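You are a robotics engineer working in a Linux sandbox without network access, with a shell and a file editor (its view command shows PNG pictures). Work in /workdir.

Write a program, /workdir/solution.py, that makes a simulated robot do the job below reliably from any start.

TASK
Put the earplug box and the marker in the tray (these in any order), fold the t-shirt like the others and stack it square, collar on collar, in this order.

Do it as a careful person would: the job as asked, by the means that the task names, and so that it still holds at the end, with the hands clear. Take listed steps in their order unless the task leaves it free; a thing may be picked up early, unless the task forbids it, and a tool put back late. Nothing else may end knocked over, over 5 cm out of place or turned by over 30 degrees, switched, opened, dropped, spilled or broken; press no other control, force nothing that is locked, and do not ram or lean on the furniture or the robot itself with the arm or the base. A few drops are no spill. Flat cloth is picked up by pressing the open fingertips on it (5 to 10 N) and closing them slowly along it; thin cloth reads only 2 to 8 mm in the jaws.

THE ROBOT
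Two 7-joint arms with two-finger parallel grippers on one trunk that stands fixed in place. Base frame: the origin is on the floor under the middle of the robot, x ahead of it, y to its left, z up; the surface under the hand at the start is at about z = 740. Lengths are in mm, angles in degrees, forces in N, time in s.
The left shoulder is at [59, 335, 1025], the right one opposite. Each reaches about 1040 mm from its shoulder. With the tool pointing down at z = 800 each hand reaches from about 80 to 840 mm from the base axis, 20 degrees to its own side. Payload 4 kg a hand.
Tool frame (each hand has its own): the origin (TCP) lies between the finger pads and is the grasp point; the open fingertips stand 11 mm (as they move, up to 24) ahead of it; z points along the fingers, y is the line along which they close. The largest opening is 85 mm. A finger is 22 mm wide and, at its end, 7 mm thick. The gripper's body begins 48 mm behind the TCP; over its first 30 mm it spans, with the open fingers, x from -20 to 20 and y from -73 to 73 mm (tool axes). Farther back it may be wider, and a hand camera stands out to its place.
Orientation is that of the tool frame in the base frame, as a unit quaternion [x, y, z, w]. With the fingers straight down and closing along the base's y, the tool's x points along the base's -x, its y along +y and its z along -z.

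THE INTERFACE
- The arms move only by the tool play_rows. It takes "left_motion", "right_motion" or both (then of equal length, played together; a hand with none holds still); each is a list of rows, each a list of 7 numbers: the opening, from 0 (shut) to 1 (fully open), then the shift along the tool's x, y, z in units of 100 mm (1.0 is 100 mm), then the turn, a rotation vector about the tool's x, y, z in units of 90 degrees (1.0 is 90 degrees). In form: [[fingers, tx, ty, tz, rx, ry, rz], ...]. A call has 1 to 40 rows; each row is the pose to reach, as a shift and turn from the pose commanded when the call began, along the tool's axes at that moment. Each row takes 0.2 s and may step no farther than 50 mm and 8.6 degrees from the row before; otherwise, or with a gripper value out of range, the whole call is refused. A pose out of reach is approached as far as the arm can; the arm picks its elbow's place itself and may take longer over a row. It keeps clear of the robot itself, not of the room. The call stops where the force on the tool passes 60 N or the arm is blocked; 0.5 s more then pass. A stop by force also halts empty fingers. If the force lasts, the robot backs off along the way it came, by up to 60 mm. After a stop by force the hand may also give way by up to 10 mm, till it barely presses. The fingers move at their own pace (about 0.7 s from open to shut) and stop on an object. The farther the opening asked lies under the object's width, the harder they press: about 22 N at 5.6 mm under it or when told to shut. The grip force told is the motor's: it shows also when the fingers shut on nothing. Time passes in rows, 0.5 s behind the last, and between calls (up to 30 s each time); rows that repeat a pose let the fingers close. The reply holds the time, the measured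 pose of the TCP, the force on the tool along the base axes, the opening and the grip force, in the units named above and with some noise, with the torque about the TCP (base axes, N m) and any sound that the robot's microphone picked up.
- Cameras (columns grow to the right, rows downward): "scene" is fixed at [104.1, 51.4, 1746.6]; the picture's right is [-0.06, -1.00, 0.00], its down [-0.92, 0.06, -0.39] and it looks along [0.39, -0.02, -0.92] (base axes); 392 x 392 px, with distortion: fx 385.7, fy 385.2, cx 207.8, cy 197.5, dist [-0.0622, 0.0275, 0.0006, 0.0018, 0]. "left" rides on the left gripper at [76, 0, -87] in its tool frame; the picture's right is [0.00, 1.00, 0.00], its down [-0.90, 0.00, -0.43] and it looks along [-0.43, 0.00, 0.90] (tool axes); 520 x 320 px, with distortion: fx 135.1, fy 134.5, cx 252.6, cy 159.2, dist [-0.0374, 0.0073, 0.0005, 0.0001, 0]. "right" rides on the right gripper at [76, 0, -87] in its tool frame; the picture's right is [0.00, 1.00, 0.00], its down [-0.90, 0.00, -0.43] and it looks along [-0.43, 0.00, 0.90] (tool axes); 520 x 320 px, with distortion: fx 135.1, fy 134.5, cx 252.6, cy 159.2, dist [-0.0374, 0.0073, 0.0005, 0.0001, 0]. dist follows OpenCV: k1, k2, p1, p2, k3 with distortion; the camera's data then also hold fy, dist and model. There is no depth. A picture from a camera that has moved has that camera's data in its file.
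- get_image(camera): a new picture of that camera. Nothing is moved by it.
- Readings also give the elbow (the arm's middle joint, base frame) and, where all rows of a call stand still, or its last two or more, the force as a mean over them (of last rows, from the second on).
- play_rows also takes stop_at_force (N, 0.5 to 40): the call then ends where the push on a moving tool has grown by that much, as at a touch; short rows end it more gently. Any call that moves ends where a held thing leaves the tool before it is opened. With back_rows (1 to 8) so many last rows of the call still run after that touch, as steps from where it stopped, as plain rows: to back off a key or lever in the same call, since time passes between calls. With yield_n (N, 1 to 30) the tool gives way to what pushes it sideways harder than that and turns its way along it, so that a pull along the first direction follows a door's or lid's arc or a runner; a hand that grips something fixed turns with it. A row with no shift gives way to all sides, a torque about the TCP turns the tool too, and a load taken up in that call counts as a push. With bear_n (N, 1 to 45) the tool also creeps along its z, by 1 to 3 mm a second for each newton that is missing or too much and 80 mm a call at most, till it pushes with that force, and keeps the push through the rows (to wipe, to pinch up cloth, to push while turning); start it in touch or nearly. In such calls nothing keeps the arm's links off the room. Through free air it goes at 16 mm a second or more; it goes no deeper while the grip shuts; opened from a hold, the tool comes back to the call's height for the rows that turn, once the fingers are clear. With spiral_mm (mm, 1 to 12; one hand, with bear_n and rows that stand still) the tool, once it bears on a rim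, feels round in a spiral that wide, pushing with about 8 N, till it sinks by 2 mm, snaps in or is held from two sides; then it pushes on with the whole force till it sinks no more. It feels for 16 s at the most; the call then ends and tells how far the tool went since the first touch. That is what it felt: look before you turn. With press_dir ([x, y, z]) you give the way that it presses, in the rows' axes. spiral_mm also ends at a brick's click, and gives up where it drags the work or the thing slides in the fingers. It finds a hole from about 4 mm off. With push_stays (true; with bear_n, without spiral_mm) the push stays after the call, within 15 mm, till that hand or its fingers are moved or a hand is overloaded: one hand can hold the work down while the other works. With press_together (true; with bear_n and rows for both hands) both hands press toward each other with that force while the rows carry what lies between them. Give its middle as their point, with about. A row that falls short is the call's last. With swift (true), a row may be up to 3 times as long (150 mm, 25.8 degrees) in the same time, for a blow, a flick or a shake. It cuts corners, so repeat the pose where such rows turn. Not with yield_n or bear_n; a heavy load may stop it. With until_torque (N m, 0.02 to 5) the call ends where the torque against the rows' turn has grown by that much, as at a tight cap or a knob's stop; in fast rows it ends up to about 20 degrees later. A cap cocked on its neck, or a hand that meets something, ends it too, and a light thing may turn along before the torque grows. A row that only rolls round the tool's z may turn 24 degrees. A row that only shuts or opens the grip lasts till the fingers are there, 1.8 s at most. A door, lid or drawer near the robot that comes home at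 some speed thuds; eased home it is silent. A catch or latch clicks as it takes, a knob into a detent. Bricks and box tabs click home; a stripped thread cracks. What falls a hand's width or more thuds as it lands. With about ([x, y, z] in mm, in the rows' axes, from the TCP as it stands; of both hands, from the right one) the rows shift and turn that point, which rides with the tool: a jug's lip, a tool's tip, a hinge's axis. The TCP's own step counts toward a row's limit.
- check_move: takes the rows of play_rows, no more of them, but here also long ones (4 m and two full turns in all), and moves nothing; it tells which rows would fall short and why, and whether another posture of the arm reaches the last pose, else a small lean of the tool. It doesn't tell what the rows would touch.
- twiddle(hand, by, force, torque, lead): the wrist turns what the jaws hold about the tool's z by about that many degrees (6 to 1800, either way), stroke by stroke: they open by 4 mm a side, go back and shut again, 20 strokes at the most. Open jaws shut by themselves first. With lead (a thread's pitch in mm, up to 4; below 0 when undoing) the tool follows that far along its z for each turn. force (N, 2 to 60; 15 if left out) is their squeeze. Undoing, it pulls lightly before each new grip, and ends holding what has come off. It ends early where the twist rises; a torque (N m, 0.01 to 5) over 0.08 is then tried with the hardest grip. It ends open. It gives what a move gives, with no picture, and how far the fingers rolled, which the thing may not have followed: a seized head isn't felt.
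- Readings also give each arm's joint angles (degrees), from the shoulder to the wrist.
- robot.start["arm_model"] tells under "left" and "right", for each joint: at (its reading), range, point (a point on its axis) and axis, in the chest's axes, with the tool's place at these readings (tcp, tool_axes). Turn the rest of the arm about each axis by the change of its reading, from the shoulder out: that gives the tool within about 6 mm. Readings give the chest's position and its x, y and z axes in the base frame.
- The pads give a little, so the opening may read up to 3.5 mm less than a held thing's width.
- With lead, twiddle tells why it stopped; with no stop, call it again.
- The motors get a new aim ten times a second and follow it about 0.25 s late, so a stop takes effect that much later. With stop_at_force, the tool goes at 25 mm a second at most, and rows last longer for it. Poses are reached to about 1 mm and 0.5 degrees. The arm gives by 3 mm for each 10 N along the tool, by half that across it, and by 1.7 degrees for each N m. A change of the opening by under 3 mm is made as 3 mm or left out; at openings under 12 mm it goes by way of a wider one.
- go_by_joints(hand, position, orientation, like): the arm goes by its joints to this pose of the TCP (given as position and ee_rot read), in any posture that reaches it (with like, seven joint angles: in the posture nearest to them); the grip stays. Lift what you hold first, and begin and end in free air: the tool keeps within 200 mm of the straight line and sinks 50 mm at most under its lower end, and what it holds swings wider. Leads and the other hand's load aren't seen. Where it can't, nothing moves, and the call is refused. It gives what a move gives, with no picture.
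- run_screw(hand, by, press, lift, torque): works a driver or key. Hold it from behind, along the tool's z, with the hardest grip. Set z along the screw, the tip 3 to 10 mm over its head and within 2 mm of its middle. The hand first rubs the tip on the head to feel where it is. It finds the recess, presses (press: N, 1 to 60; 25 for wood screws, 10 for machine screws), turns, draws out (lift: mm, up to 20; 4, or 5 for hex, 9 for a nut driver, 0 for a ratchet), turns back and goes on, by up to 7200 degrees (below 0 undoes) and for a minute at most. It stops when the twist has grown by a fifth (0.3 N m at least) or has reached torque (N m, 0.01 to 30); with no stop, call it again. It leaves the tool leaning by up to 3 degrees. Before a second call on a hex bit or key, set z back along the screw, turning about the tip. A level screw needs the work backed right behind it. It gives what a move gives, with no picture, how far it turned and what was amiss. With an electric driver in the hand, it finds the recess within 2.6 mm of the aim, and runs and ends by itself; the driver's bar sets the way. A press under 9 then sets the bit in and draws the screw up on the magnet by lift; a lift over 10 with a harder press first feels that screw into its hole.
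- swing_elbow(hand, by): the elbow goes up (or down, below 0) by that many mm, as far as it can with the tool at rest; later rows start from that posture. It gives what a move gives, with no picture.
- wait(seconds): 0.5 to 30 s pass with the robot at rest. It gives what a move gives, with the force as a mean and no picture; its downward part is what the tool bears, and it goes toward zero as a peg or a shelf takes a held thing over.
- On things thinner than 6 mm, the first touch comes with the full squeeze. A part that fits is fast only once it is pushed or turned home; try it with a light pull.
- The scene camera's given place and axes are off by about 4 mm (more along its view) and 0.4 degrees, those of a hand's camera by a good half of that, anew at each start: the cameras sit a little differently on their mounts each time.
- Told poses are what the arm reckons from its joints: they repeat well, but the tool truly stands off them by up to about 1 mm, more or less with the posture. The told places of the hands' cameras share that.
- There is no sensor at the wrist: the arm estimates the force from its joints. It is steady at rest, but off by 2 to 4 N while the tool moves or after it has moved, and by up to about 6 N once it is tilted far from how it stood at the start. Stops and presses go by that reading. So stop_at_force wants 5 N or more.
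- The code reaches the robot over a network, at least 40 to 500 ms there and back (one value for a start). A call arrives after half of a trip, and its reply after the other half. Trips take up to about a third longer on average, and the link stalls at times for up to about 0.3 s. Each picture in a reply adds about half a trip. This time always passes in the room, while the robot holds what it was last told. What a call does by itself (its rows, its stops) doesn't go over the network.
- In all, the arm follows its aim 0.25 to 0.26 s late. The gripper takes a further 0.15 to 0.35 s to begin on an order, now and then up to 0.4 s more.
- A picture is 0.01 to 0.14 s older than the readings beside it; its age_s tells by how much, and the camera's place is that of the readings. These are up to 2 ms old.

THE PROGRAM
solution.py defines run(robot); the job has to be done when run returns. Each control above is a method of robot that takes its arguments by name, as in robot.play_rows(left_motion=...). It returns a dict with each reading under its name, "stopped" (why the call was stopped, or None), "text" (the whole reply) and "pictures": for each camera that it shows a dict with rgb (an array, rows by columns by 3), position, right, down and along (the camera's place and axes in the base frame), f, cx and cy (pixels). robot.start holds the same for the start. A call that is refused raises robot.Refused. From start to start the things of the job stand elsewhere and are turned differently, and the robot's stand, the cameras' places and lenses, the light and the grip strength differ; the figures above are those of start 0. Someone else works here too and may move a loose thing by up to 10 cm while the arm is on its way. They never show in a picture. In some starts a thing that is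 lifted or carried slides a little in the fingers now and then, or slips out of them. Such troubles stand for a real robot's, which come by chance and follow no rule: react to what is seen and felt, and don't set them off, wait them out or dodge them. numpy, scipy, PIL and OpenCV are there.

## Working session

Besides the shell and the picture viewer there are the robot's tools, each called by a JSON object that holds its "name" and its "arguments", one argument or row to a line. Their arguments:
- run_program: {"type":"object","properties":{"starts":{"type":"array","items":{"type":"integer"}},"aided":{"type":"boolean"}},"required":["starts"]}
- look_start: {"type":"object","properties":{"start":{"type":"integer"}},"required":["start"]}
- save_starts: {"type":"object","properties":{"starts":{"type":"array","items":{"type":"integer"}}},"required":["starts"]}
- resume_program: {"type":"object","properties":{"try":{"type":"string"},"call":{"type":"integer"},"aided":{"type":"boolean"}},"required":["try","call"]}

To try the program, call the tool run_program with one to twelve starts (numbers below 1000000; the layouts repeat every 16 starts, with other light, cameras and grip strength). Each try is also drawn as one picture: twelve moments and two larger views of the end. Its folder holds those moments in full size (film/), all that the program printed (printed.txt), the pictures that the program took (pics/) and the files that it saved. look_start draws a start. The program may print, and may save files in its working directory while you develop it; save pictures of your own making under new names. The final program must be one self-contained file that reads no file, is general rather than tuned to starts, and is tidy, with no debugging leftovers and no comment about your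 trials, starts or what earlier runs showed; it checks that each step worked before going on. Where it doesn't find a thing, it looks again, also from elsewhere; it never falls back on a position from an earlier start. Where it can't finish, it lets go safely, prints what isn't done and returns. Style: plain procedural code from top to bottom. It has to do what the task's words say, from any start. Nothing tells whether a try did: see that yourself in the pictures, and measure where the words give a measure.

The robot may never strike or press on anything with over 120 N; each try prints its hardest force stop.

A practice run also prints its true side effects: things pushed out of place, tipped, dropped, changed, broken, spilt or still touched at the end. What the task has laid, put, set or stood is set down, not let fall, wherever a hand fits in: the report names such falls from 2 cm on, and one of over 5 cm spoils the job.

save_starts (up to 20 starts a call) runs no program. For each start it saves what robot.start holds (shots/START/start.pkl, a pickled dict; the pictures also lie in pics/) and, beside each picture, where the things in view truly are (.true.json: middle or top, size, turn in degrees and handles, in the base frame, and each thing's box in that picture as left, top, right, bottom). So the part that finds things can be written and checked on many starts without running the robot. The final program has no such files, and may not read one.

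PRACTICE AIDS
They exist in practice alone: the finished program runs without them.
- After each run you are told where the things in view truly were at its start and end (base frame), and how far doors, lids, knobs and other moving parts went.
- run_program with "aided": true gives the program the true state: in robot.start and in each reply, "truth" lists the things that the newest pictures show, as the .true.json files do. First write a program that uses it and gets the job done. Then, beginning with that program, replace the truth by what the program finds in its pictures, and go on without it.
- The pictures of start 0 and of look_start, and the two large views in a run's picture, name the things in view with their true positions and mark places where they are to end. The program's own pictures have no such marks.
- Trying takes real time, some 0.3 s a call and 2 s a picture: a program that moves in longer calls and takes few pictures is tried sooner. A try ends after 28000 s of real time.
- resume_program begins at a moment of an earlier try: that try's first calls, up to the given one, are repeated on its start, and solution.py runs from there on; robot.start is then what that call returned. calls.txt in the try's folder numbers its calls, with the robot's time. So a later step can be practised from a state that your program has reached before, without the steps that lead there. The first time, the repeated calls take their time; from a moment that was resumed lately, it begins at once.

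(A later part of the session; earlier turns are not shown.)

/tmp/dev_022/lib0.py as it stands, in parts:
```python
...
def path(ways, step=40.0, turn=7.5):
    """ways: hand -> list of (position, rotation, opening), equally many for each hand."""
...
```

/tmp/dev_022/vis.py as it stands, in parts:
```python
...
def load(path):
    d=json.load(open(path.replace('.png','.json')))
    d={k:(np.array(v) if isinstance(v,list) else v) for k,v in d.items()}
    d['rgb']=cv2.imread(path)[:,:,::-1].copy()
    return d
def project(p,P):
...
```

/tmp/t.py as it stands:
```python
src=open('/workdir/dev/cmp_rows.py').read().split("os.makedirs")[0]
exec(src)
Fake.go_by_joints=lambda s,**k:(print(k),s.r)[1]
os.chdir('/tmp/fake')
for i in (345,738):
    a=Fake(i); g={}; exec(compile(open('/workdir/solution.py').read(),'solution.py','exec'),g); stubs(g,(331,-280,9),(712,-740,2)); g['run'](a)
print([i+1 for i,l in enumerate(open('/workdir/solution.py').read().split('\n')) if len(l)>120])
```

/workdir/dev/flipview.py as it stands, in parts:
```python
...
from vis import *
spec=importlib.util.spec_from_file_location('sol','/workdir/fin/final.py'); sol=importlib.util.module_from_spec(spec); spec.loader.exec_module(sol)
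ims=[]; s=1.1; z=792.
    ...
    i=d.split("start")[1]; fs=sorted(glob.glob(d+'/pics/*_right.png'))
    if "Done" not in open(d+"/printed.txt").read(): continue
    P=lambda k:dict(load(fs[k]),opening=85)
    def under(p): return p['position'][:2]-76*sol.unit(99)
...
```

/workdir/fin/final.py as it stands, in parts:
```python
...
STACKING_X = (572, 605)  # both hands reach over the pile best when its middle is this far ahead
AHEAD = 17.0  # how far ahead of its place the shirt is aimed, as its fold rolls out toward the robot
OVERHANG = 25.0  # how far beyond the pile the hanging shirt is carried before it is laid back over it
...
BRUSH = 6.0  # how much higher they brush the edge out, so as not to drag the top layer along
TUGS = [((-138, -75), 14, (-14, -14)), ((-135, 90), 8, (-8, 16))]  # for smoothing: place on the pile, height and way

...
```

View /tmp/s.png

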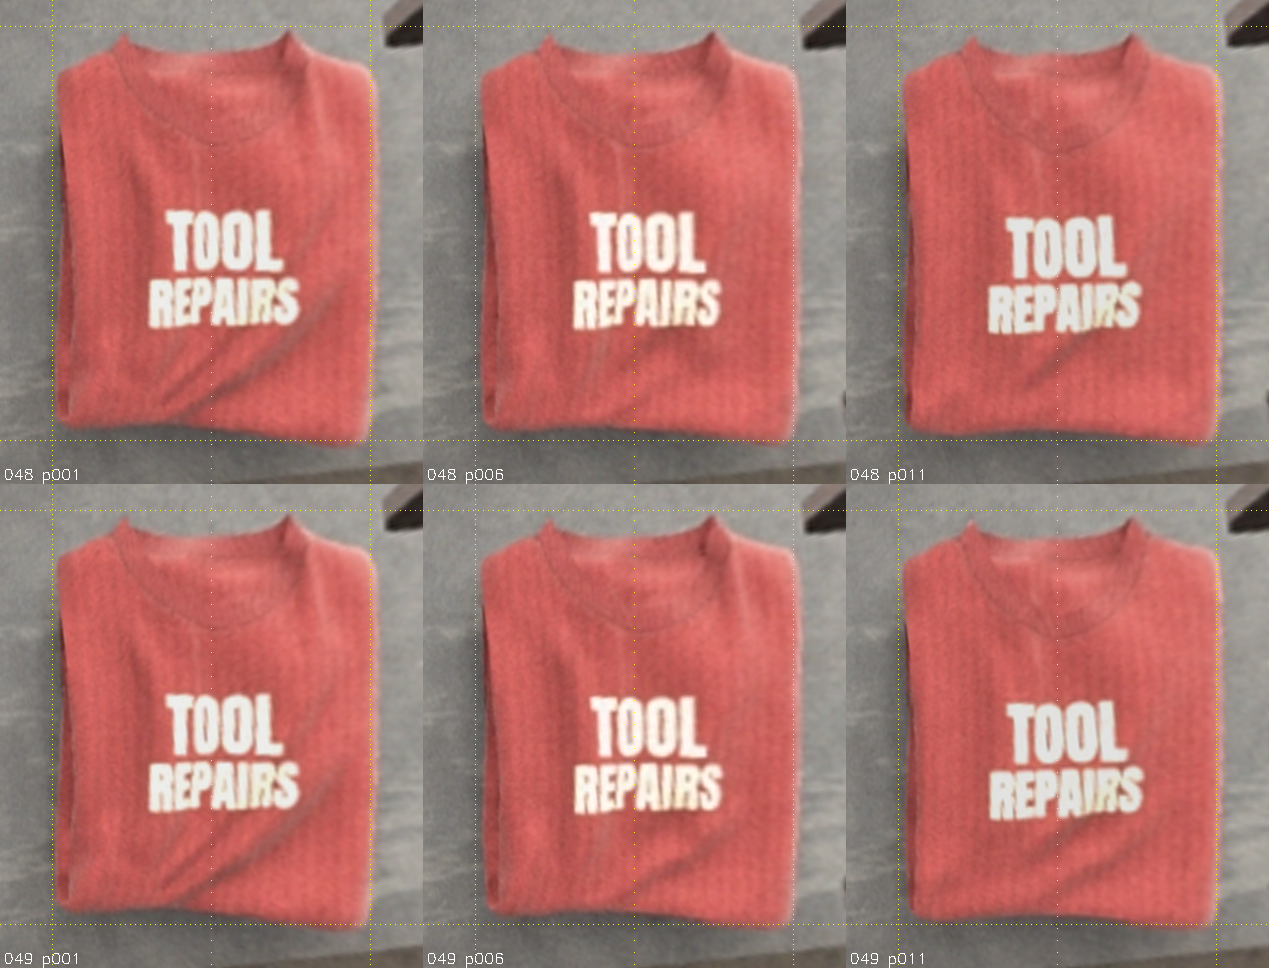

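```bash
cd /workdir && ls runs/037_start1131/pics/*left.png | head -9; python3 - <<'E'
import cv2,glob,numpy as np,sys
sys.path.insert(0,'dev')
from vis import *
fs=sorted(glob.glob('runs/037_start1131/pics/*_left.png'))[1:8]
ims=[]
for f in fs:
    p=load(f); s=.6
    X,Y=np.meshgrid(np.arange(560,320,-s),np.arange(380,160,-s),indexing='ij')
    u,v=project(p,np.stack([X,Y,np.full_like(X,755)],-1))
    im=cv2.remap(p['rgb'][:,:,::-1].copy(),u.astype('f4'),v.astype('f4'),cv2.INTER_CUBIC)
    cv2.putText(im,f[-12:],(3,15),0,.5,(255,255,255)); ims.append(im)
ims.append(ims[0]*0)
cv2.imwrite('/tmp/s.png',np.vstack([np.hstack(ims[:4]),np.hstack(ims[4:])]))
E
```

```text
runs/037_start1131/pics/000_left.png
runs/037_start1131/pics/003_left.png
runs/037_start1131/pics/007_left.png
runs/037_start1131/pics/014_left.png
runs/037_start1131/pics/022_left.png
runs/037_start1131/pics/026_left.png
runs/037_start1131/pics/034_left.png
runs/037_start1131/pics/043_left.png
runs/037_start1131/pics/054_left.png
```

View /tmp/s.png

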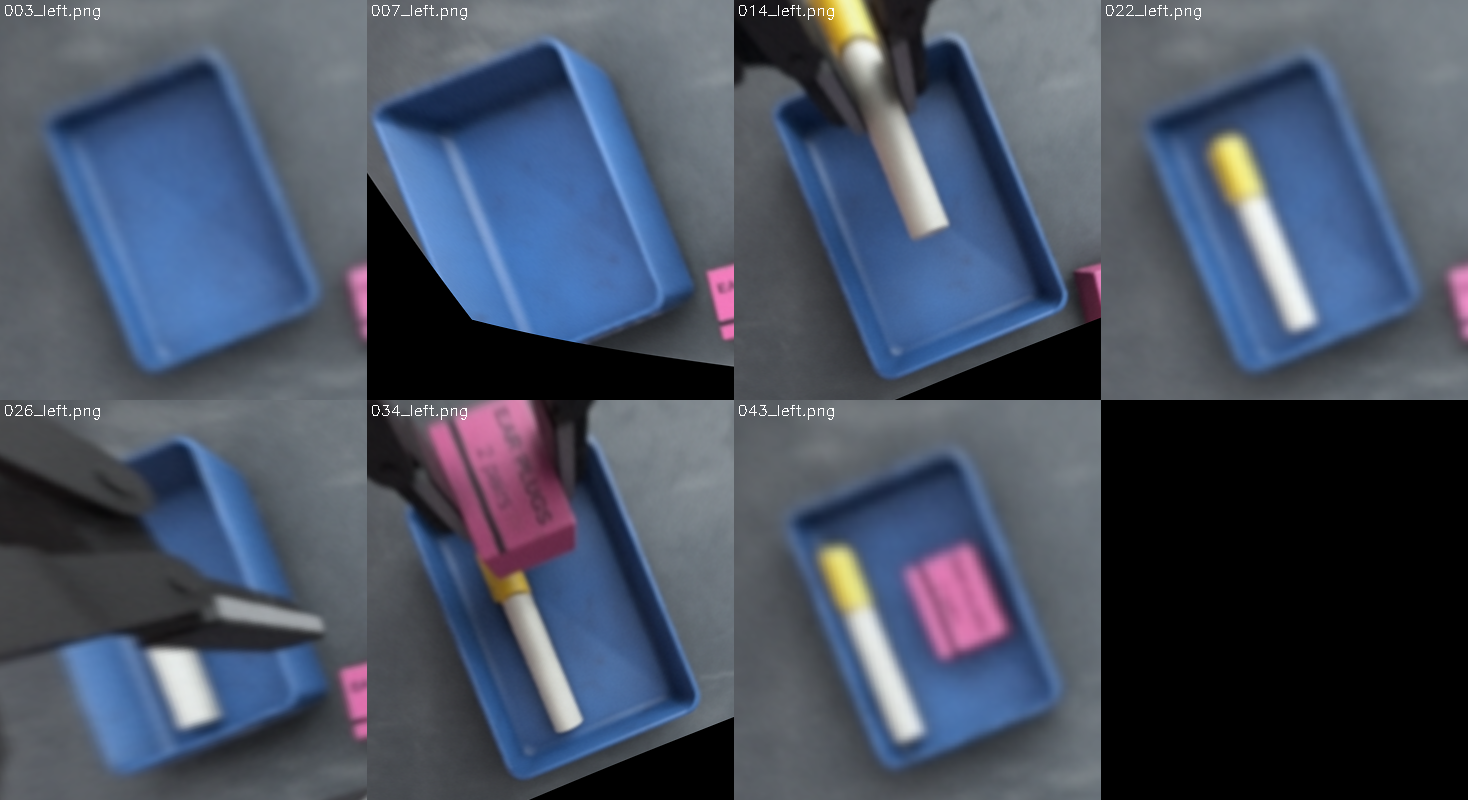

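```bash
cd /workdir && python3 - <<'E'
p='fin/final.py'; s=open(p).read()
def rep(a,b):
    global s
    assert s.count(a)==1,a
    s=s.replace(a,b)
rep("((-135, 90), 8, (-8, 16))","((-135, 90), 8, (-5, 16))")
rep("((-138, -75), 14, (-14, -14))","((-138, -75), 14, (-12, -14))")
rep("AHEAD = 17.0","AHEAD = 20.0")
open(p,'w').write(s)
E
diff fin/final_037.py fin/final.py; cp fin/final.py solution.py; python3 /tmp/t.py
```

```text
861c861
< AHEAD = 17.0  # how far ahead of its place the shirt is aimed, as its fold rolls out toward the robot
---
> AHEAD = 20.0  # how far ahead of its place the shirt is aimed, as its fold rolls out toward the robot
865a866
> TUGS = [((-138, -75), 14, (-12, -14)), ((-135, 90), 8, (-5, 16))]  # for smoothing: place on the pile, height and way
872,873c873,876
<     states = []
<     for p in np.linspace(pose, goal, int(np.hypot(along, across) / 15) + 2):
---
>     pace = 34 if side > 0 else 15  # brisk with the shirt on top, which creeps for as long as the pile slides
>     length, states = np.hypot(along, across), []
>     for way in np.r_[0, np.linspace(14, length, int((length - 14) / pace) + 2)]:
>         p = pose + way / length * (goal - pose)
887c890
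<         move({"right": states}, step=16)
---
>         move({"right": [(start + states[0]) / 2] + states}, step=pace + 3)
986a990,998
> def smooth(pile):
>     """Sets the fingertips lightly on each end of the laid shirt's fold and draws it outward, to take out creases."""
>     for spot, height, tug in TUGS:
>         down = state(place(pile, spot), PILE_TOP + height, pile[2] + heading(tug) % 180, opening=40)
>         drawn = changed(down, tug @ axes(pile))
>         travel({"right": changed(down, z=850)})
>         move({"right": [down, drawn, changed(drawn, z=850)]}, step=15)
> 
> 
1024a1037
>     smooth(pile)
Done.
{'hand': 'left', 'position': [480.0, 149.99999999999994, 1053.0], 'orientation': [-6.136584296267955e-17, 1.0, 0.0, -2.168404344971009e-19], 'like': [0, 25, -35, 80, 15, 80, 145]}
Done.
[]
```

{"name": "run_program", "arguments": {
  "starts": [1136,1137,1138,1139,1140,1141,1142,1143,1144,1145,1146,1147]
}}

```text
start 1136: the program ran to its end; ended at 388 s after 161 calls; force stops 0; side effects: none; picture: runs/050_start1136/film.png
truly, at the start (base frame, mm): earplug box middle [374.0, 43.0, 751.0], turned -43.0 degrees; tray inside top [455.0, 257.0, 744.0], turned -96.0 degrees; marker middle [580.0, 36.0, 749.0], turned 4.0 degrees; red t-shirt middle [744.0, -223.0, 742.0], its own corners (two of the hem, then the upper outer ends) [[420.0, -526.0, 742.0], [342.0, -34.0, 742.0], [866.0, 163.0, 741.0], [981.0, -551.0, 741.0]], the middle of its top edge [1053.0, -173.0, 742.0], 100% lying open; tray middle [455.0, 257.0, 755.0], turned -96.0 degrees
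truly, at the end (base frame, mm): earplug box middle [452.0, 242.0, 755.0], turned -7.0 degrees; tray inside top [455.0, 257.0, 744.0], turned -96.0 degrees; marker middle [456.0, 279.0, 753.0], turned -7.0 degrees; red t-shirt middle [692.0, -749.0, 790.0], its own corners (two of the hem, then the upper outer ends) [[841.0, -689.0, 787.0], [801.0, -724.0, 784.0], [747.0, -814.0, 791.0], [769.0, -790.0, 803.0]], the middle of its top edge [880.0, -734.0, 781.0], 29% lying open; tray middle [455.0, 257.0, 755.0], turned -96.0 degrees; folded red t-shirt middle [705.0, -732.0, 769.0], turned -85.0 degrees; folded red t-shirt middle [707.0, -732.0, 750.0], turned -86.0 degrees
Done.

start 1137: the program ran to its end; ended at 360 s after 160 calls; force stops 0; side effects: none; picture: runs/050_start1137/film.png
truly, at the start (base frame, mm): earplug box middle [321.0, 70.0, 751.0], turned -39.0 degrees; tray inside top [381.0, 245.0, 744.0], turned -95.0 degrees; marker middle [447.0, 79.0, 749.0], turned 16.0 degrees; red t-shirt middle [694.0, -223.0, 742.0], its own corners (two of the hem, then the upper outer ends) [[370.0, -526.0, 742.0], [292.0, -35.0, 742.0], [817.0, 163.0, 741.0], [930.0, -552.0, 741.0]], the middle of its top edge [1003.0, -174.0, 742.0], 100% lying open; tray middle [381.0, 245.0, 755.0], turned -95.0 degrees
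truly, at the end (base frame, mm): earplug box middle [379.0, 228.0, 755.0], turned -5.0 degrees; tray inside top [381.0, 245.0, 744.0], turned -95.0 degrees; marker middle [382.0, 263.0, 753.0], turned -5.0 degrees; red t-shirt middle [691.0, -750.0, 791.0], its own corners (two of the hem, then the upper outer ends) [[839.0, -704.0, 794.0], [818.0, -764.0, 781.0], [704.0, -854.0, 799.0], [750.0, -810.0, 803.0]], the middle of its top edge [880.0, -731.0, 781.0], 29% lying open; tray middle [381.0, 245.0, 755.0], turned -95.0 degrees; folded red t-shirt middle [705.0, -733.0, 769.0], turned -89.0 degrees; folded red t-shirt middle [707.0, -733.0, 750.0], turned -89.0 degrees
Done.

start 1138: the program ran to its end; ended at 353 s after 160 calls; force stops 0; side effects: none; picture: runs/050_start1138/film.png
truly, at the start (base frame, mm): earplug box middle [350.0, 156.0, 751.0], turned -76.0 degrees; tray inside top [485.0, 351.0, 744.0], turned -103.0 degrees; marker middle [520.0, 222.0, 749.0], turned 3.0 degrees; red t-shirt middle [694.0, -173.0, 742.0], its own corners (two of the hem, then the upper outer ends) [[370.0, -476.0, 742.0], [292.0, 16.0, 742.0], [816.0, 213.0, 741.0], [931.0, -501.0, 741.0]], the middle of its top edge [1003.0, -123.0, 742.0], 100% lying open; tray middle [485.0, 351.0, 755.0], turned -103.0 degrees
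truly, at the end (base frame, mm): earplug box middle [480.0, 336.0, 755.0], turned -14.0 degrees; marker middle [490.0, 370.0, 753.0], turned -14.0 degrees; red t-shirt middle [623.0, -684.0, 790.0], its own corners (two of the hem, then the upper outer ends) [[749.0, -611.0, 787.0], [764.0, -714.0, 781.0], [674.0, -753.0, 800.0], [707.0, -708.0, 803.0]], the middle of its top edge [805.0, -652.0, 781.0], 30% lying open; tray middle [485.0, 351.0, 755.0], turned -103.0 degrees; folded red t-shirt middle [632.0, -680.0, 769.0], turned -77.0 degrees; folded red t-shirt middle [638.0, -682.0, 750.0], turned -78.0 degrees
Done.

start 1139: the program ran to its end; ended at 349 s after 153 calls; force stops 0; side effects: ws pile was pushed out of place; picture: runs/050_start1139/film.png
truly, at the start (base frame, mm): earplug box middle [377.0, 118.0, 751.0], turned -53.0 degrees; tray inside top [415.0, 249.0, 744.0], turned -74.0 degrees; marker middle [510.0, 136.0, 749.0], turned -3.0 degrees; red t-shirt middle [694.0, -223.0, 742.0], its own corners (two of the hem, then the upper outer ends) [[370.0, -526.0, 742.0], [292.0, -35.0, 742.0], [817.0, 163.0, 741.0], [930.0, -552.0, 741.0]], the middle of its top edge [1003.0, -174.0, 742.0], 100% lying open; tray middle [415.0, 249.0, 755.0], turned -74.0 degrees
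truly, at the end (base frame, mm): earplug box middle [422.0, 229.0, 755.0], turned 16.0 degrees; tray inside top [415.0, 249.0, 744.0], turned -74.0 degrees; marker middle [405.0, 269.0, 753.0], turned 16.0 degrees; red t-shirt middle [641.0, -652.0, 790.0], its own corners (two of the hem, then the upper outer ends) [[780.0, -589.0, 789.0], [776.0, -658.0, 781.0], [706.0, -699.0, 792.0], [713.0, -691.0, 803.0]], the middle of its top edge [824.0, -636.0, 781.0], 29% lying open; tray middle [415.0, 249.0, 755.0], turned -74.0 degrees; folded red t-shirt middle [649.0, -615.0, 750.0], turned -85.0 degrees; folded red t-shirt middle [650.0, -641.0, 769.0], turned -84.0 degrees
Stopped: a move ended early (stopped in row 3 (right hand): the held thing left the tool; the commanded pose is now the measured one).
Not done: the pile is not back in its place.

start 1140: the program ran to its end; ended at 336 s after 160 calls; force stops 0; side effects: none; picture: runs/050_start1140/film.png
truly, at the start (base frame, mm): earplug box middle [444.0, 25.0, 751.0], turned -87.0 degrees; tray inside top [465.0, 273.0, 744.0], turned -63.0 degrees; marker middle [548.0, 89.0, 749.0], turned -6.0 degrees; red t-shirt middle [694.0, -223.0, 742.0], its own corners (two of the hem, then the upper outer ends) [[370.0, -526.0, 742.0], [292.0, -34.0, 742.0], [816.0, 163.0, 741.0], [931.0, -551.0, 741.0]], the middle of its top edge [1003.0, -173.0, 742.0], 100% lying open; tray middle [465.0, 273.0, 755.0], turned -63.0 degrees
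truly, at the end (base frame, mm): earplug box middle [476.0, 256.0, 755.0], turned 28.0 degrees; tray inside top [465.0, 273.0, 744.0], turned -63.0 degrees; marker middle [455.0, 290.0, 753.0], turned 27.0 degrees; red t-shirt middle [633.0, -725.0, 790.0], its own corners (two of the hem, then the upper outer ends) [[773.0, -679.0, 788.0], [762.0, -763.0, 781.0], [665.0, -805.0, 800.0], [704.0, -778.0, 802.0]], the middle of its top edge [821.0, -722.0, 781.0], 30% lying open; tray middle [465.0, 273.0, 755.0], turned -63.0 degrees; folded red t-shirt middle [649.0, -721.0, 769.0], turned -90.0 degrees; folded red t-shirt middle [650.0, -713.0, 750.0], turned -91.0 degrees
Done.

start 1141: the program ran to its end; ended at 344 s after 161 calls; force stops 0; side effects: none; picture: runs/050_start1141/film.png
truly, at the start (base frame, mm): earplug box middle [333.0, 60.0, 751.0], turned -85.0 degrees; tray inside top [381.0, 263.0, 744.0], turned -70.0 degrees; marker middle [452.0, 113.0, 749.0], turned -32.0 degrees; red t-shirt middle [694.0, -223.0, 742.0], its own corners (two of the hem, then the upper outer ends) [[370.0, -526.0, 742.0], [292.0, -35.0, 742.0], [817.0, 163.0, 741.0], [930.0, -552.0, 741.0]], the middle of its top edge [1003.0, -174.0, 742.0], 100% lying open; tray middle [381.0, 263.0, 755.0], turned -70.0 degrees
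truly, at the end (base frame, mm): earplug box middle [384.0, 247.0, 755.0], turned 20.0 degrees; tray inside top [381.0, 263.0, 744.0], turned -70.0 degrees; marker middle [373.0, 283.0, 753.0], turned -160.0 degrees; red t-shirt middle [598.0, -737.0, 791.0], its own corners (two of the hem, then the upper outer ends) [[740.0, -681.0, 792.0], [706.0, -746.0, 785.0], [668.0, -795.0, 794.0], [677.0, -786.0, 803.0]], the middle of its top edge [792.0, -741.0, 781.0], 29% lying open; tray middle [381.0, 263.0, 755.0], turned -70.0 degrees; folded red t-shirt middle [615.0, -733.0, 769.0], turned -89.0 degrees; folded red t-shirt middle [617.0, -734.0, 750.0], turned -91.0 degrees
Done.

start 1142: the program ran to its end; ended at 393 s after 163 calls; force stops 0; side effects: none; picture: runs/050_start1142/film.png
truly, at the start (base frame, mm): earplug box middle [352.0, 100.0, 751.0], turned -91.0 degrees; tray inside top [386.0, 297.0, 744.0], turned -77.0 degrees; marker middle [457.0, 96.0, 749.0], turned -16.0 degrees; red t-shirt middle [694.0, -173.0, 742.0], its own corners (two of the hem, then the upper outer ends) [[370.0, -476.0, 742.0], [292.0, 16.0, 742.0], [816.0, 213.0, 741.0], [931.0, -501.0, 741.0]], the middle of its top edge [1003.0, -123.0, 742.0], 100% lying open; tray middle [386.0, 297.0, 755.0], turned -77.0 degrees
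truly, at the end (base frame, mm): earplug box middle [389.0, 281.0, 755.0], turned 13.0 degrees; tray inside top [386.0, 297.0, 744.0], turned -77.0 degrees; marker middle [384.0, 318.0, 753.0], turned 14.0 degrees; red t-shirt middle [601.0, -680.0, 791.0], its own corners (two of the hem, then the upper outer ends) [[728.0, -585.0, 796.0], [723.0, -672.0, 781.0], [649.0, -773.0, 792.0], [674.0, -716.0, 801.0]], the middle of its top edge [786.0, -641.0, 781.0], 29% lying open; tray middle [386.0, 297.0, 755.0], turned -77.0 degrees; folded red t-shirt middle [613.0, -662.0, 769.0], turned -81.0 degrees; folded red t-shirt middle [618.0, -662.0, 750.0], turned -82.0 degrees
Done.

start 1143: the program ran to its end; ended at 325 s after 160 calls; force stops 0; side effects: none; picture: runs/050_start1143/film.png
truly, at the start (base frame, mm): earplug box middle [453.0, 65.0, 751.0], turned -32.0 degrees; tray inside top [382.0, 264.0, 744.0], turned -44.0 degrees; marker middle [583.0, 92.0, 749.0], turned 21.0 degrees; red t-shirt middle [694.0, -223.0, 742.0], its own corners (two of the hem, then the upper outer ends) [[370.0, -526.0, 742.0], [292.0, -34.0, 742.0], [816.0, 163.0, 741.0], [931.0, -551.0, 741.0]], the middle of its top edge [1003.0, -173.0, 742.0], 100% lying open; tray middle [382.0, 264.0, 755.0], turned -44.0 degrees
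truly, at the end (base frame, mm): earplug box middle [398.0, 250.0, 755.0], turned 46.0 degrees; tray inside top [382.0, 264.0, 744.0], turned -44.0 degrees; marker middle [367.0, 278.0, 753.0], turned 46.0 degrees; red t-shirt middle [622.0, -741.0, 790.0], its own corners (two of the hem, then the upper outer ends) [[756.0, -682.0, 793.0], [747.0, -728.0, 781.0], [679.0, -819.0, 792.0], [692.0, -791.0, 802.0]], the middle of its top edge [805.0, -701.0, 781.0], 29% lying open; tray middle [382.0, 264.0, 755.0], turned -44.0 degrees; folded red t-shirt middle [629.0, -725.0, 769.0], turned -79.0 degrees; folded red t-shirt middle [630.0, -713.0, 750.0], turned -82.0 degrees
Done.

start 1144: the program ran to its end; ended at 382 s after 171 calls; force stops 0; side effects: none; picture: runs/050_start1144/film.png
truly, at the start (base frame, mm): earplug box middle [340.0, 40.0, 751.0], turned -85.0 degrees; tray inside top [385.0, 252.0, 744.0], turned -96.0 degrees; marker middle [449.0, 105.0, 749.0], turned -28.0 degrees; red t-shirt middle [694.0, -223.0, 742.0], its own corners (two of the hem, then the upper outer ends) [[370.0, -526.0, 742.0], [292.0, -34.0, 742.0], [816.0, 163.0, 741.0], [931.0, -551.0, 741.0]], the middle of its top edge [1003.0, -173.0, 742.0], 100% lying open; tray middle [385.0, 252.0, 755.0], turned -96.0 degrees
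truly, at the end (base frame, mm): earplug box middle [382.0, 232.0, 755.0], turned -6.0 degrees; tray inside top [385.0, 252.0, 744.0], turned -96.0 degrees; marker middle [382.0, 272.0, 753.0], turned 174.0 degrees; red t-shirt middle [612.0, -753.0, 790.0], its own corners (two of the hem, then the upper outer ends) [[739.0, -662.0, 795.0], [733.0, -751.0, 782.0], [642.0, -840.0, 794.0], [690.0, -765.0, 799.0]], the middle of its top edge [793.0, -706.0, 781.0], 30% lying open; tray middle [385.0, 252.0, 755.0], turned -96.0 degrees; folded red t-shirt middle [620.0, -731.0, 769.0], turned -76.0 degrees; folded red t-shirt middle [626.0, -730.0, 750.0], turned -77.0 degrees
Done.

start 1145: the program ran to its end; ended at 320 s after 160 calls; force stops 0; side effects: none; picture: runs/050_start1145/film.png
truly, at the start (base frame, mm): earplug box middle [378.0, 101.0, 751.0], turned -36.0 degrees; tray inside top [384.0, 252.0, 744.0], turned -62.0 degrees; marker middle [540.0, 83.0, 749.0], turned 28.0 degrees; red t-shirt middle [694.0, -223.0, 742.0], its own corners (two of the hem, then the upper outer ends) [[370.0, -526.0, 742.0], [292.0, -35.0, 742.0], [817.0, 163.0, 741.0], [930.0, -552.0, 741.0]], the middle of its top edge [1003.0, -174.0, 742.0], 100% lying open; tray middle [384.0, 252.0, 755.0], turned -62.0 degrees
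truly, at the end (base frame, mm): earplug box middle [391.0, 238.0, 755.0], turned 28.0 degrees; tray inside top [384.0, 252.0, 744.0], turned -62.0 degrees; marker middle [373.0, 270.0, 753.0], turned 28.0 degrees; red t-shirt middle [614.0, -724.0, 791.0], its own corners (two of the hem, then the upper outer ends) [[745.0, -661.0, 789.0], [723.0, -712.0, 789.0], [681.0, -779.0, 795.0], [699.0, -765.0, 805.0]], the middle of its top edge [797.0, -680.0, 781.0], 28% lying open; tray middle [384.0, 252.0, 755.0], turned -62.0 degrees; folded red t-shirt middle [626.0, -709.0, 769.0], turned -78.0 degrees; folded red t-shirt middle [627.0, -702.0, 750.0], turned -80.0 degrees
Done.

start 1146: the program ran to its end; ended at 369 s after 161 calls; force stops 0; side effects: none; picture: runs/050_start1146/film.png
truly, at the start (base frame, mm): earplug box middle [388.0, 90.0, 751.0], turned -55.0 degrees; tray inside top [401.0, 279.0, 744.0], turned -112.0 degrees; marker middle [602.0, 123.0, 749.0], turned -6.0 degrees; red t-shirt middle [694.0, -223.0, 742.0], its own corners (two of the hem, then the upper outer ends) [[370.0, -526.0, 742.0], [292.0, -35.0, 742.0], [817.0, 163.0, 741.0], [930.0, -552.0, 741.0]], the middle of its top edge [1003.0, -174.0, 742.0], 100% lying open; tray middle [401.0, 279.0, 755.0], turned -112.0 degrees
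truly, at the end (base frame, mm): earplug box middle [407.0, 298.0, 755.0], turned -22.0 degrees; tray inside top [401.0, 279.0, 744.0], turned -112.0 degrees; marker middle [394.0, 261.0, 753.0], turned 158.0 degrees; red t-shirt middle [604.0, -694.0, 790.0], its own corners (two of the hem, then the upper outer ends) [[746.0, -641.0, 796.0], [738.0, -734.0, 781.0], [678.0, -767.0, 791.0], [671.0, -753.0, 807.0]], the middle of its top edge [789.0, -684.0, 781.0], 29% lying open; tray middle [401.0, 279.0, 755.0], turned -112.0 degrees; folded red t-shirt middle [616.0, -697.0, 769.0], turned -90.0 degrees; folded red t-shirt middle [619.0, -698.0, 750.0], turned -92.0 degrees
Done.

start 1147: the program ran to its end; ended at 471 s after 191 calls; force stops 0; side effects: none; picture: runs/050_start1147/film.png
truly, at the start (base frame, mm): earplug box middle [385.0, 140.0, 751.0], turned -76.0 degrees; tray inside top [433.0, 269.0, 744.0], turned -68.0 degrees; marker middle [485.0, 65.0, 749.0], turned -8.0 degrees; red t-shirt middle [694.0, -223.0, 742.0], its own corners (two of the hem, then the upper outer ends) [[370.0, -526.0, 742.0], [292.0, -34.0, 742.0], [816.0, 163.0, 741.0], [931.0, -551.0, 741.0]], the middle of its top edge [1003.0, -173.0, 742.0], 100% lying open; tray middle [433.0, 269.0, 755.0], turned -68.0 degrees
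truly, at the end (base frame, mm): earplug box middle [439.0, 244.0, 755.0], turned -157.0 degrees; tray inside top [436.0, 262.0, 744.0], turned -68.0 degrees; marker middle [417.0, 291.0, 753.0], turned 23.0 degrees; red t-shirt middle [687.0, -771.0, 790.0], its own corners (two of the hem, then the upper outer ends) [[809.0, -709.0, 793.0], [824.0, -781.0, 781.0], [767.0, -821.0, 799.0], [766.0, -809.0, 807.0]], the middle of its top edge [876.0, -751.0, 781.0], 30% lying open; tray middle [436.0, 262.0, 755.0], turned -68.0 degrees; folded red t-shirt middle [697.0, -761.0, 769.0], turned -81.0 degrees; folded red t-shirt middle [696.0, -742.0, 750.0], turned -81.0 degrees
Stopped: the pile did not slide as it should.
Not done: the pile is not back in its place.
```

```bash
cd /workdir && cp fin/final.py fin/final_050.py; cp fin/final_037.py solution.py; python3 dev/endview.py 050 "1136:705,-732,-85 1137:705,-733,-89 1138:632,-680,-77 1139:650,-641,-84 1140:649,-721,-90 1141:615,-733,-89 1142:613,-662,-81 1143:629,-725,-79 1144:620,-731,-76 1145:626,-709,-78 1146:616,-697,-90 1147:697,-761,-81"; python3 - <<'E'
import numpy as np
D={1136:((705,-732,-85),(880,-734),(692,-749)),1137:((705,-733,-89),(880,-731),(691,-750)),1138:((632,-680,-77),(805,-652),(623,-684)),1139:((650,-641,-84),(824,-636),(641,-652)),1140:((649,-721,-90),(821,-722),(633,-725)),1141:((615,-733,-89),(792,-741),(598,-737)),1142:((613,-662,-81),(786,-641),(601,-680)),1143:((629,-725,-79),(805,-701),(622,-741)),1144:((620,-731,-76),(793,-706),(612,-753)),1145:((626,-709,-78),(797,-680),(614,-724)),1146:((616,-697,-90),(789,-684),(604,-694)),1147:((697,-761,-81),(876,-751),(687,-771))}
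for k,(p,n,c) in D.items():
    a=np.radians(p[2]+90); R=np.array([[np.cos(a),np.sin(a)],[-np.sin(a),np.cos(a)]])
    print(k,'neck',np.round(R@(np.array(n)-p[:2])),'middle',np.round(R@(np.array(c)-p[:2])))
E
tail -14 runs/050_start1139/calls.txt | tr '\n' ';'; echo; tail -45 runs/050_start1147/calls.txt | tr '\n' ';'
```

```text
1136 near -188 far 185 left 136 right -153 size 289 x 373 left/right at u=-150,0,120: [(129, -150), (132, -148), (135, -144)]
1137 near -183 far 183 left 140 right -152 size 292 x 367 left/right at u=-150,0,120: [(136, -148), (132, -150), (136, -146)]
1138 near -181 far 188 left 155 right -144 size 300 x 369 left/right at u=-150,0,120: [(155, -142), (154, -141), (149, -137)]
1139 near -198 far 160 left 190 right 135 size 54 x 358 left/right at u=-150,0,120: [(190, 135), (190, 136), (190, 139)]
1140 near -188 far 184 left 152 right -141 size 293 x 372 left/right at u=-150,0,120: [(149, -137), (150, -132), (152, -127)]
1141 near -193 far 188 left 141 right -144 size 285 x 381 left/right at u=-150,0,120: [(140, -143), (136, -134), (141, -132)]
1142 near -184 far 189 left 135 right -157 size 292 x 373 left/right at u=-150,0,120: [(126, -157), (131, -152), (135, -147)]
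1143 near -177 far 184 left 144 right -143 size 288 x 361 left/right at u=-150,0,120: [(133, -138), (140, -142), (139, -142)]
1144 near -182 far 183 left 131 right -170 size 302 x 366 left/right at u=-150,0,120: [(126, -168), (128, -160), (131, -157)]
1145 near -184 far 184 left 140 right -141 size 281 x 369 left/right at u=-150,0,120: [(138, -137), (138, -139), (138, -139)]
1146 near -187 far 184 left 158 right -133 size 291 x 371 left/right at u=-150,0,120: [(149, -132), (149, -132), (158, -128)]
1147 near -185 far 186 left 153 right -144 size 298 x 372 left/right at u=-150,0,120: [(148, -143), (150, -139), (152, -143)]
1136 neck [174. -17.] middle [-14. -16.]
1137 neck [175.  -1.] middle [-14. -17.]
1138 neck [175. -12.] middle [-10.  -2.]
1139 neck [174. -13.] middle [-10. -10.]
1140 neck [172.  -1.] middle [-16.  -4.]
1141 neck [177. -11.] middle [-17.  -4.]
1142 neck [174.  -6.] middle [-15. -16.]
1143 neck [177. -10.] middle [-10. -14.]
1144 neck [174. -18.] middle [-13. -19.]
1145 neck [173.  -7.] middle [-15. -12.]
1146 neck [173.  13.] middle [-12.   3.]
1147 neck [178. -18.] middle [-11.  -8.]
140 316.7 s play_rows;141 320.2 s play_rows;142 323.2 s play_rows;143 326.0 s play_rows;144 328.8 s play_rows;145 332.1 s play_rows;146 334.5 s play_rows;147 334.8 s get_image;148 338.2 s play_rows;149 339.6 s play_rows;150 342.9 s play_rows;151 345.9 s play_rows;152 347.3 s play_rows;153 348.9 s play_rows;
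147 341.7 s play_rows;148 343.1 s play_rows;149 346.3 s play_rows;150 349.5 s play_rows;151 352.1 s play_rows;152 354.7 s play_rows;153 355.0 s get_image;154 358.6 s play_rows;155 360.0 s play_rows;156 363.3 s play_rows;157 366.1 s play_rows;158 368.7 s play_rows;159 372.0 s play_rows;160 372.3 s get_image;161 378.8 s play_rows;162 380.8 s play_rows;163 383.8 s play_rows;164 385.3 s play_rows;165 391.8 s play_rows;166 392.1 s get_image;167 398.6 s play_rows;168 400.1 s play_rows;169 403.0 s play_rows;170 405.2 s play_rows;171 412.4 s play_rows;172 412.7 s get_image;173 419.2 s play_rows;174 420.4 s play_rows;175 423.1 s play_rows;176 424.7 s play_rows;177 431.2 s play_rows;178 431.5 s get_image;179 438.2 s play_rows;180 439.7 s play_rows;181 441.9 s play_rows;182 443.5 s play_rows;183 450.0 s play_rows;184 450.3 s get_image;185 456.8 s play_rows;186 458.3 s play_rows;187 460.6 s play_rows;188 462.8 s play_rows;189 469.3 s play_rows;190 469.6 s get_image;191 470.9 s play_rows;
```

View /tmp/s.png

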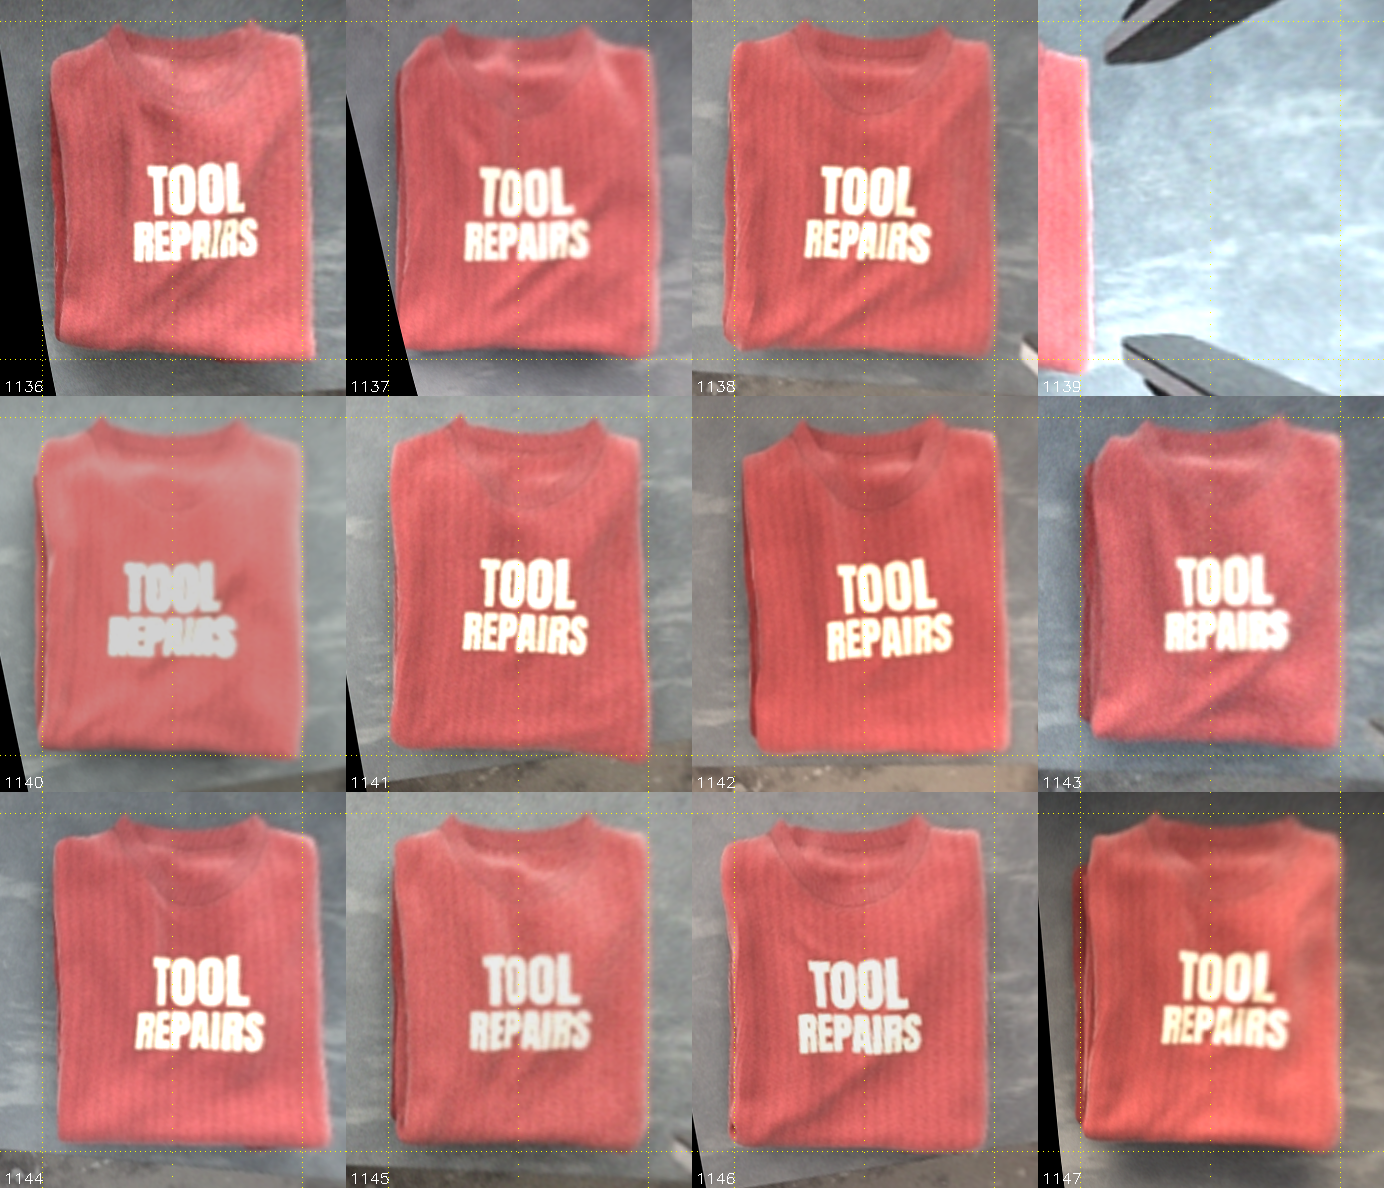

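```bash
cd /workdir && python3 - <<'E'
s=open('dev/flipview.py').read()
s=s.replace('''    if "Done" not in open(d+"/printed.txt").read(): continue
''','''    if i=='1139': fs=fs+fs[-2:]
    if i=='1147': fs=fs[:-5]
''')
open('dev/flipview2.py','w').write(s)
E
python3 dev/flipview2.py 050
```

```text
1136 home [ 707. -730.    5.] pile [ 635. -395.    5.] packet [619. -40.   9.] w 313 | near -189 far 189 left 144 right -138 [(137, -136), (137, -136), (143, -132)] mark [-27.  -7.] [-36.   1.]
1137 home [ 707. -733.    1.] pile [ 673. -387.    0.] packet [559. -32.   8.] w 309 | near -184 far 185 left 143 right -143 [(142, -139), (139, -142), (138, -137)] mark [-30.   6.] [-36.   0.]
1138 home [ 630. -682.   12.] pile [ 571. -384.   12.] packet [571. -21.   9.] w 311 | near -182 far 190 left 164 right -133 [(164, -130), (162, -132), (155, -131)] mark [-27.   9.] [-36.   1.]
1139 home [ 673. -732.    7.] pile [ 607. -374.    7.] packet [569. -26.   5.] w 308 | near -184 far 182 left 149 right -134 [(147, -131), (138, -134), (148, -132)] mark [-29.  -5.] [-37.   0.]
1140 home [ 649. -711.   -1.] pile [ 609. -385.   -0.] packet [556. -25.   7.] w 313 | near -190 far 185 left 158 right -135 [(155, -132), (158, -128), (155, -130)] mark [-30.  12.] [-35.   1.]
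1141 home [ 618. -732.    3.] pile [ 597. -363.    4.] packet [557.  -8.   6.] w 306 | near -195 far 190 left 152 right -132 [(151, -132), (144, -126), (147, -123)] mark [-25.   5.] [-36.  -0.]
1142 home [ 610. -663.   10.] pile [ 570. -363.   11.] packet [563.  -3.   9.] w 313 | near -187 far 190 left 142 right -142 [(136, -141), (137, -139), (142, -139)] mark [-27.  -8.] [-36.   1.]
1143 home [ 620. -714.    7.] pile [ 573. -382.    8.] packet [559. -33.   7.] w 307 | near -181 far 186 left 141 right -137 [(140, -133), (136, -134), (136, -136)] mark [-26.  -3.] [-37.   1.]Traceback (most recent call last):
  File "/workdir/dev/flipview2.py", line 14, in <module>
    pk,half=sol.between_sides([b],pk,-160,130,752)
            ~~~~~~~~~~~~~~~~~^^^^^^^^^^^^^^^^^^^^^
  File "/workdir/fin/final.py", line 609, in between_sides
    left = edge(pictures, pose, (high, HALF), (low, HALF), z, 40)[::-1]
           ~~~~^^^^^^^^^^^^^^^^^^^^^^^^^^^^^^^^^^^^^^^^^^^^^^^^^^
  File "/workdir/fin/final.py", line 248, in edge
    red = likeness(pictures, "red", place(pose, a + along[:, None, None] * (b - a) + across[:, None] * out), z)
                                    ~~~~~^^^^^^^^^^^^^^^^^^^^^^^^^^^^^^^^^^^^^^^^^^^^^^^^^^^^^^^^^^^^^^^^^^
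  File "/workdir/fin/final.py", line 85, in place
    return np.asarray(pose[:2]) + np.asarray(points) @ axes(pose)
                      ~~~~^^^^
TypeError: 'NoneType' object is not subscriptable
```

View /tmp/s2.png

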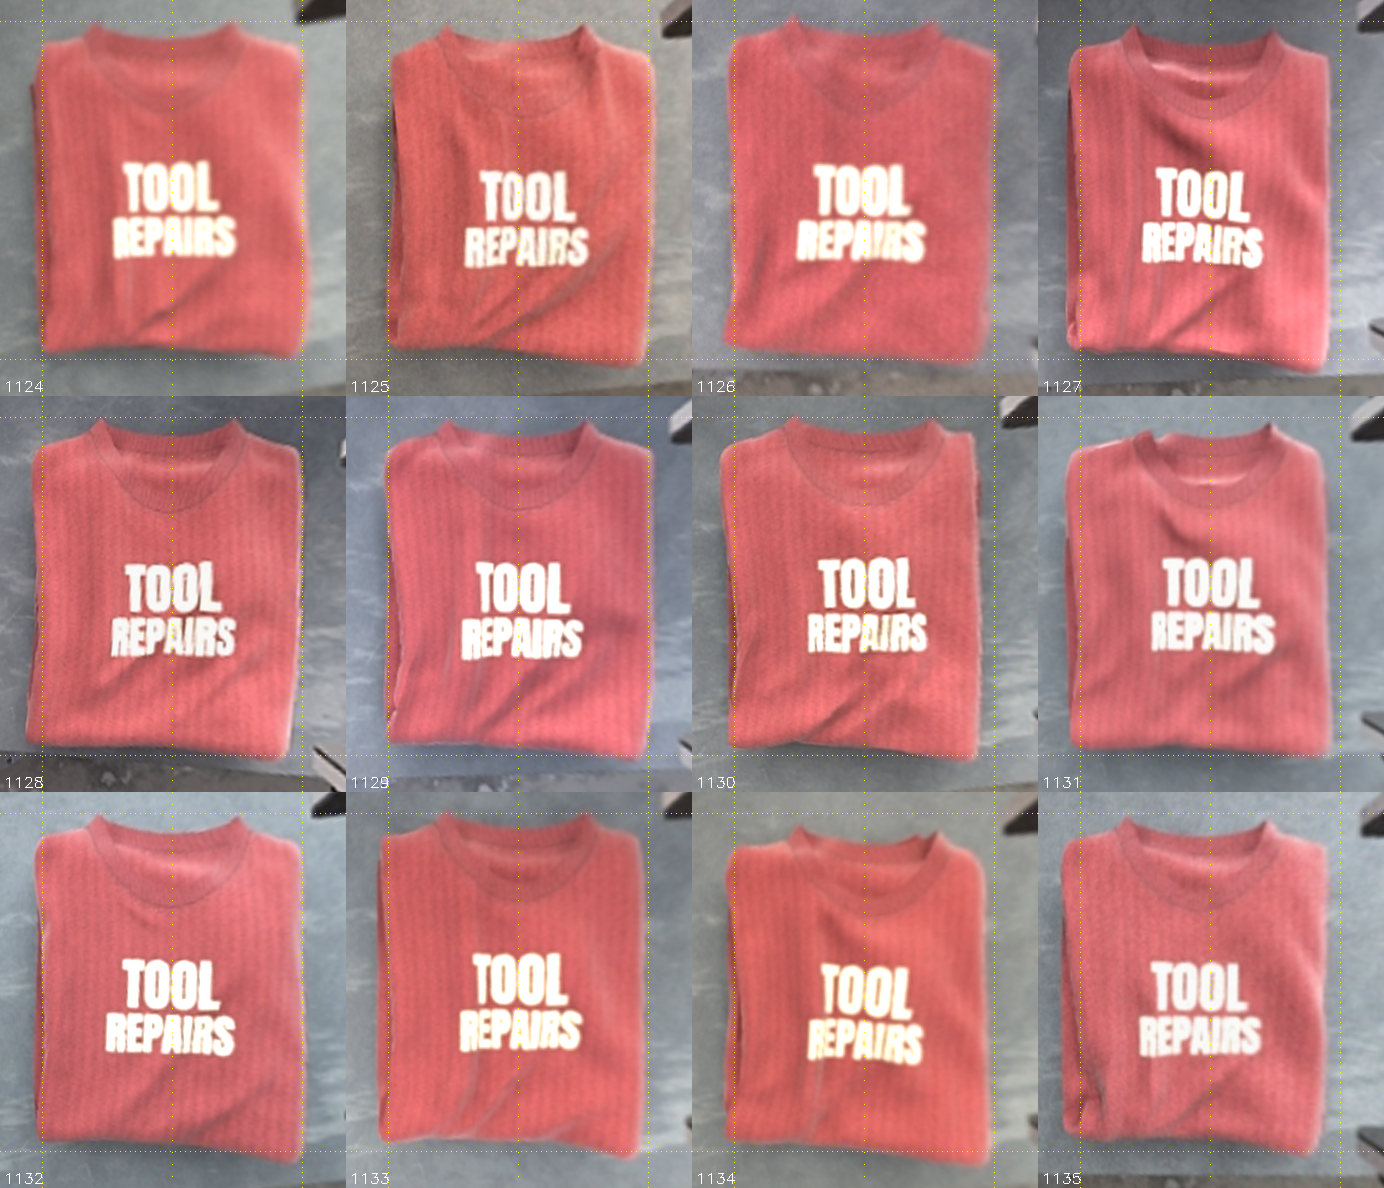

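```bash
cd /workdir && python3 - <<'E'
import glob,json,numpy as np
for i in (1144,1147,1128):
    print(i,[(f[-14:-11],np.round(json.load(open(f))['position']).astype(int).tolist()) for f in sorted(glob.glob(f'runs/0[35][07]_start{i}/pics/*_right.json'))][7:])
E
```

```text
1144 [('103', [621, 40, 1153]), ('108', [322, -270, 940]), ('113', [273, -301, 1122]), ('120', [553, 54, 1151]), ('123', [587, -563, 1151]), ('131', [579, -547, 1150]), ('140', [569, -411, 1151]), ('148', [559, -318, 1150]), ('150', [553, 54, 1152]), ('160', [747, -176, 940]), ('166', [750, -176, 940]), ('169', [747, -152, 853]), ('176', [715, -253, 912]), ('192', [558, -323, 1150]), ('200', [590, -569, 1149]), ('207', [594, -650, 1142])]
1147 [('096', [622, 39, 1151]), ('101', [316, -256, 941]), ('106', [267, -286, 1122]), ('113', [552, 42, 1151]), ('116', [584, -565, 1151]), ('125', [648, -553, 1143]), ('134', [621, -386, 1150]), ('142', [597, -298, 1152]), ('144', [544, 44, 1151]), ('154', [758, -169, 941]), ('158', [755, -156, 852]), ('165', [784, -240, 910]), ('181', [599, -289, 1150]), ('189', [645, -577, 1140]), ('196', [650, -655, 1128]), ('203', [652, -654, 1125]), ('210', [650, -656, 1126]), ('217', [652, -654, 1126]), ('224', [652, -656, 1127]), ('230', [650, -656, 1127])]
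1128 [('094', [876, -382, 960]), ('110', [620, 30, 1153]), ('115', [322, -277, 942]), ('120', [273, -311, 1120]), ('127', [554, 26, 1152]), ('129', [586, -566, 1150]), ('138', [577, -547, 1150]), ('146', [570, -440, 1152]), ('155', [561, -351, 1150]), ('157', [562, 24, 1151]), ('167', [756, -200, 939]), ('170', [755, -183, 853]), ('177', [714, -282, 910]), ('188', [559, -351, 1150]), ('196', [591, -568, 1150]), ('204', [595, -649, 1142])]
```

```bash
cd /workdir && python3 - <<'E'
s=open('dev/flipview2.py').read()
s=s.replace("    if i=='1147': fs=fs[:-5]\n","    if i=='1147': fs=fs[:-5]\n    if i=='1144': fs=fs[:-7]+fs[-6:]\n")
open('dev/flipview2.py','w').write(s)
E
python3 dev/flipview2.py 050 | tail -4
```

```text
1144 home [ 619. -730.   14.] pile [ 568. -398.   14.] packet [566. -21.   6.] w 320 | near -183 far 184 left 142 right -154 [(141, -152), (137, -147), (142, -145)] mark [-27. -10.] [-39.   2.]
1145 home [ 608. -703.    8.] pile [ 570. -384.    9.] packet [559. -33.   7.] w 308 | near -188 far 186 left 148 right -137 [(148, -126), (140, -132), (140, -136)] mark [-26.   1.] [-36.   1.]
1146 home [ 619. -698.    1.] pile [ 604. -387.    2.] packet [563. -25.   9.] w 310 | near -182 far 190 left 164 right -128 [(154, -127), (155, -126), (164, -126)] mark [-27.  16.] [-35.  -1.]
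1147 home [ 691. -744.    8.] pile [ 613. -363.    6.] packet [558. -28.   9.] w 310 | near -188 far 190 left 158 right -134 [(158, -126), (152, -127), (152, -131)] mark [-23.   5.] [-36.   0.]
```

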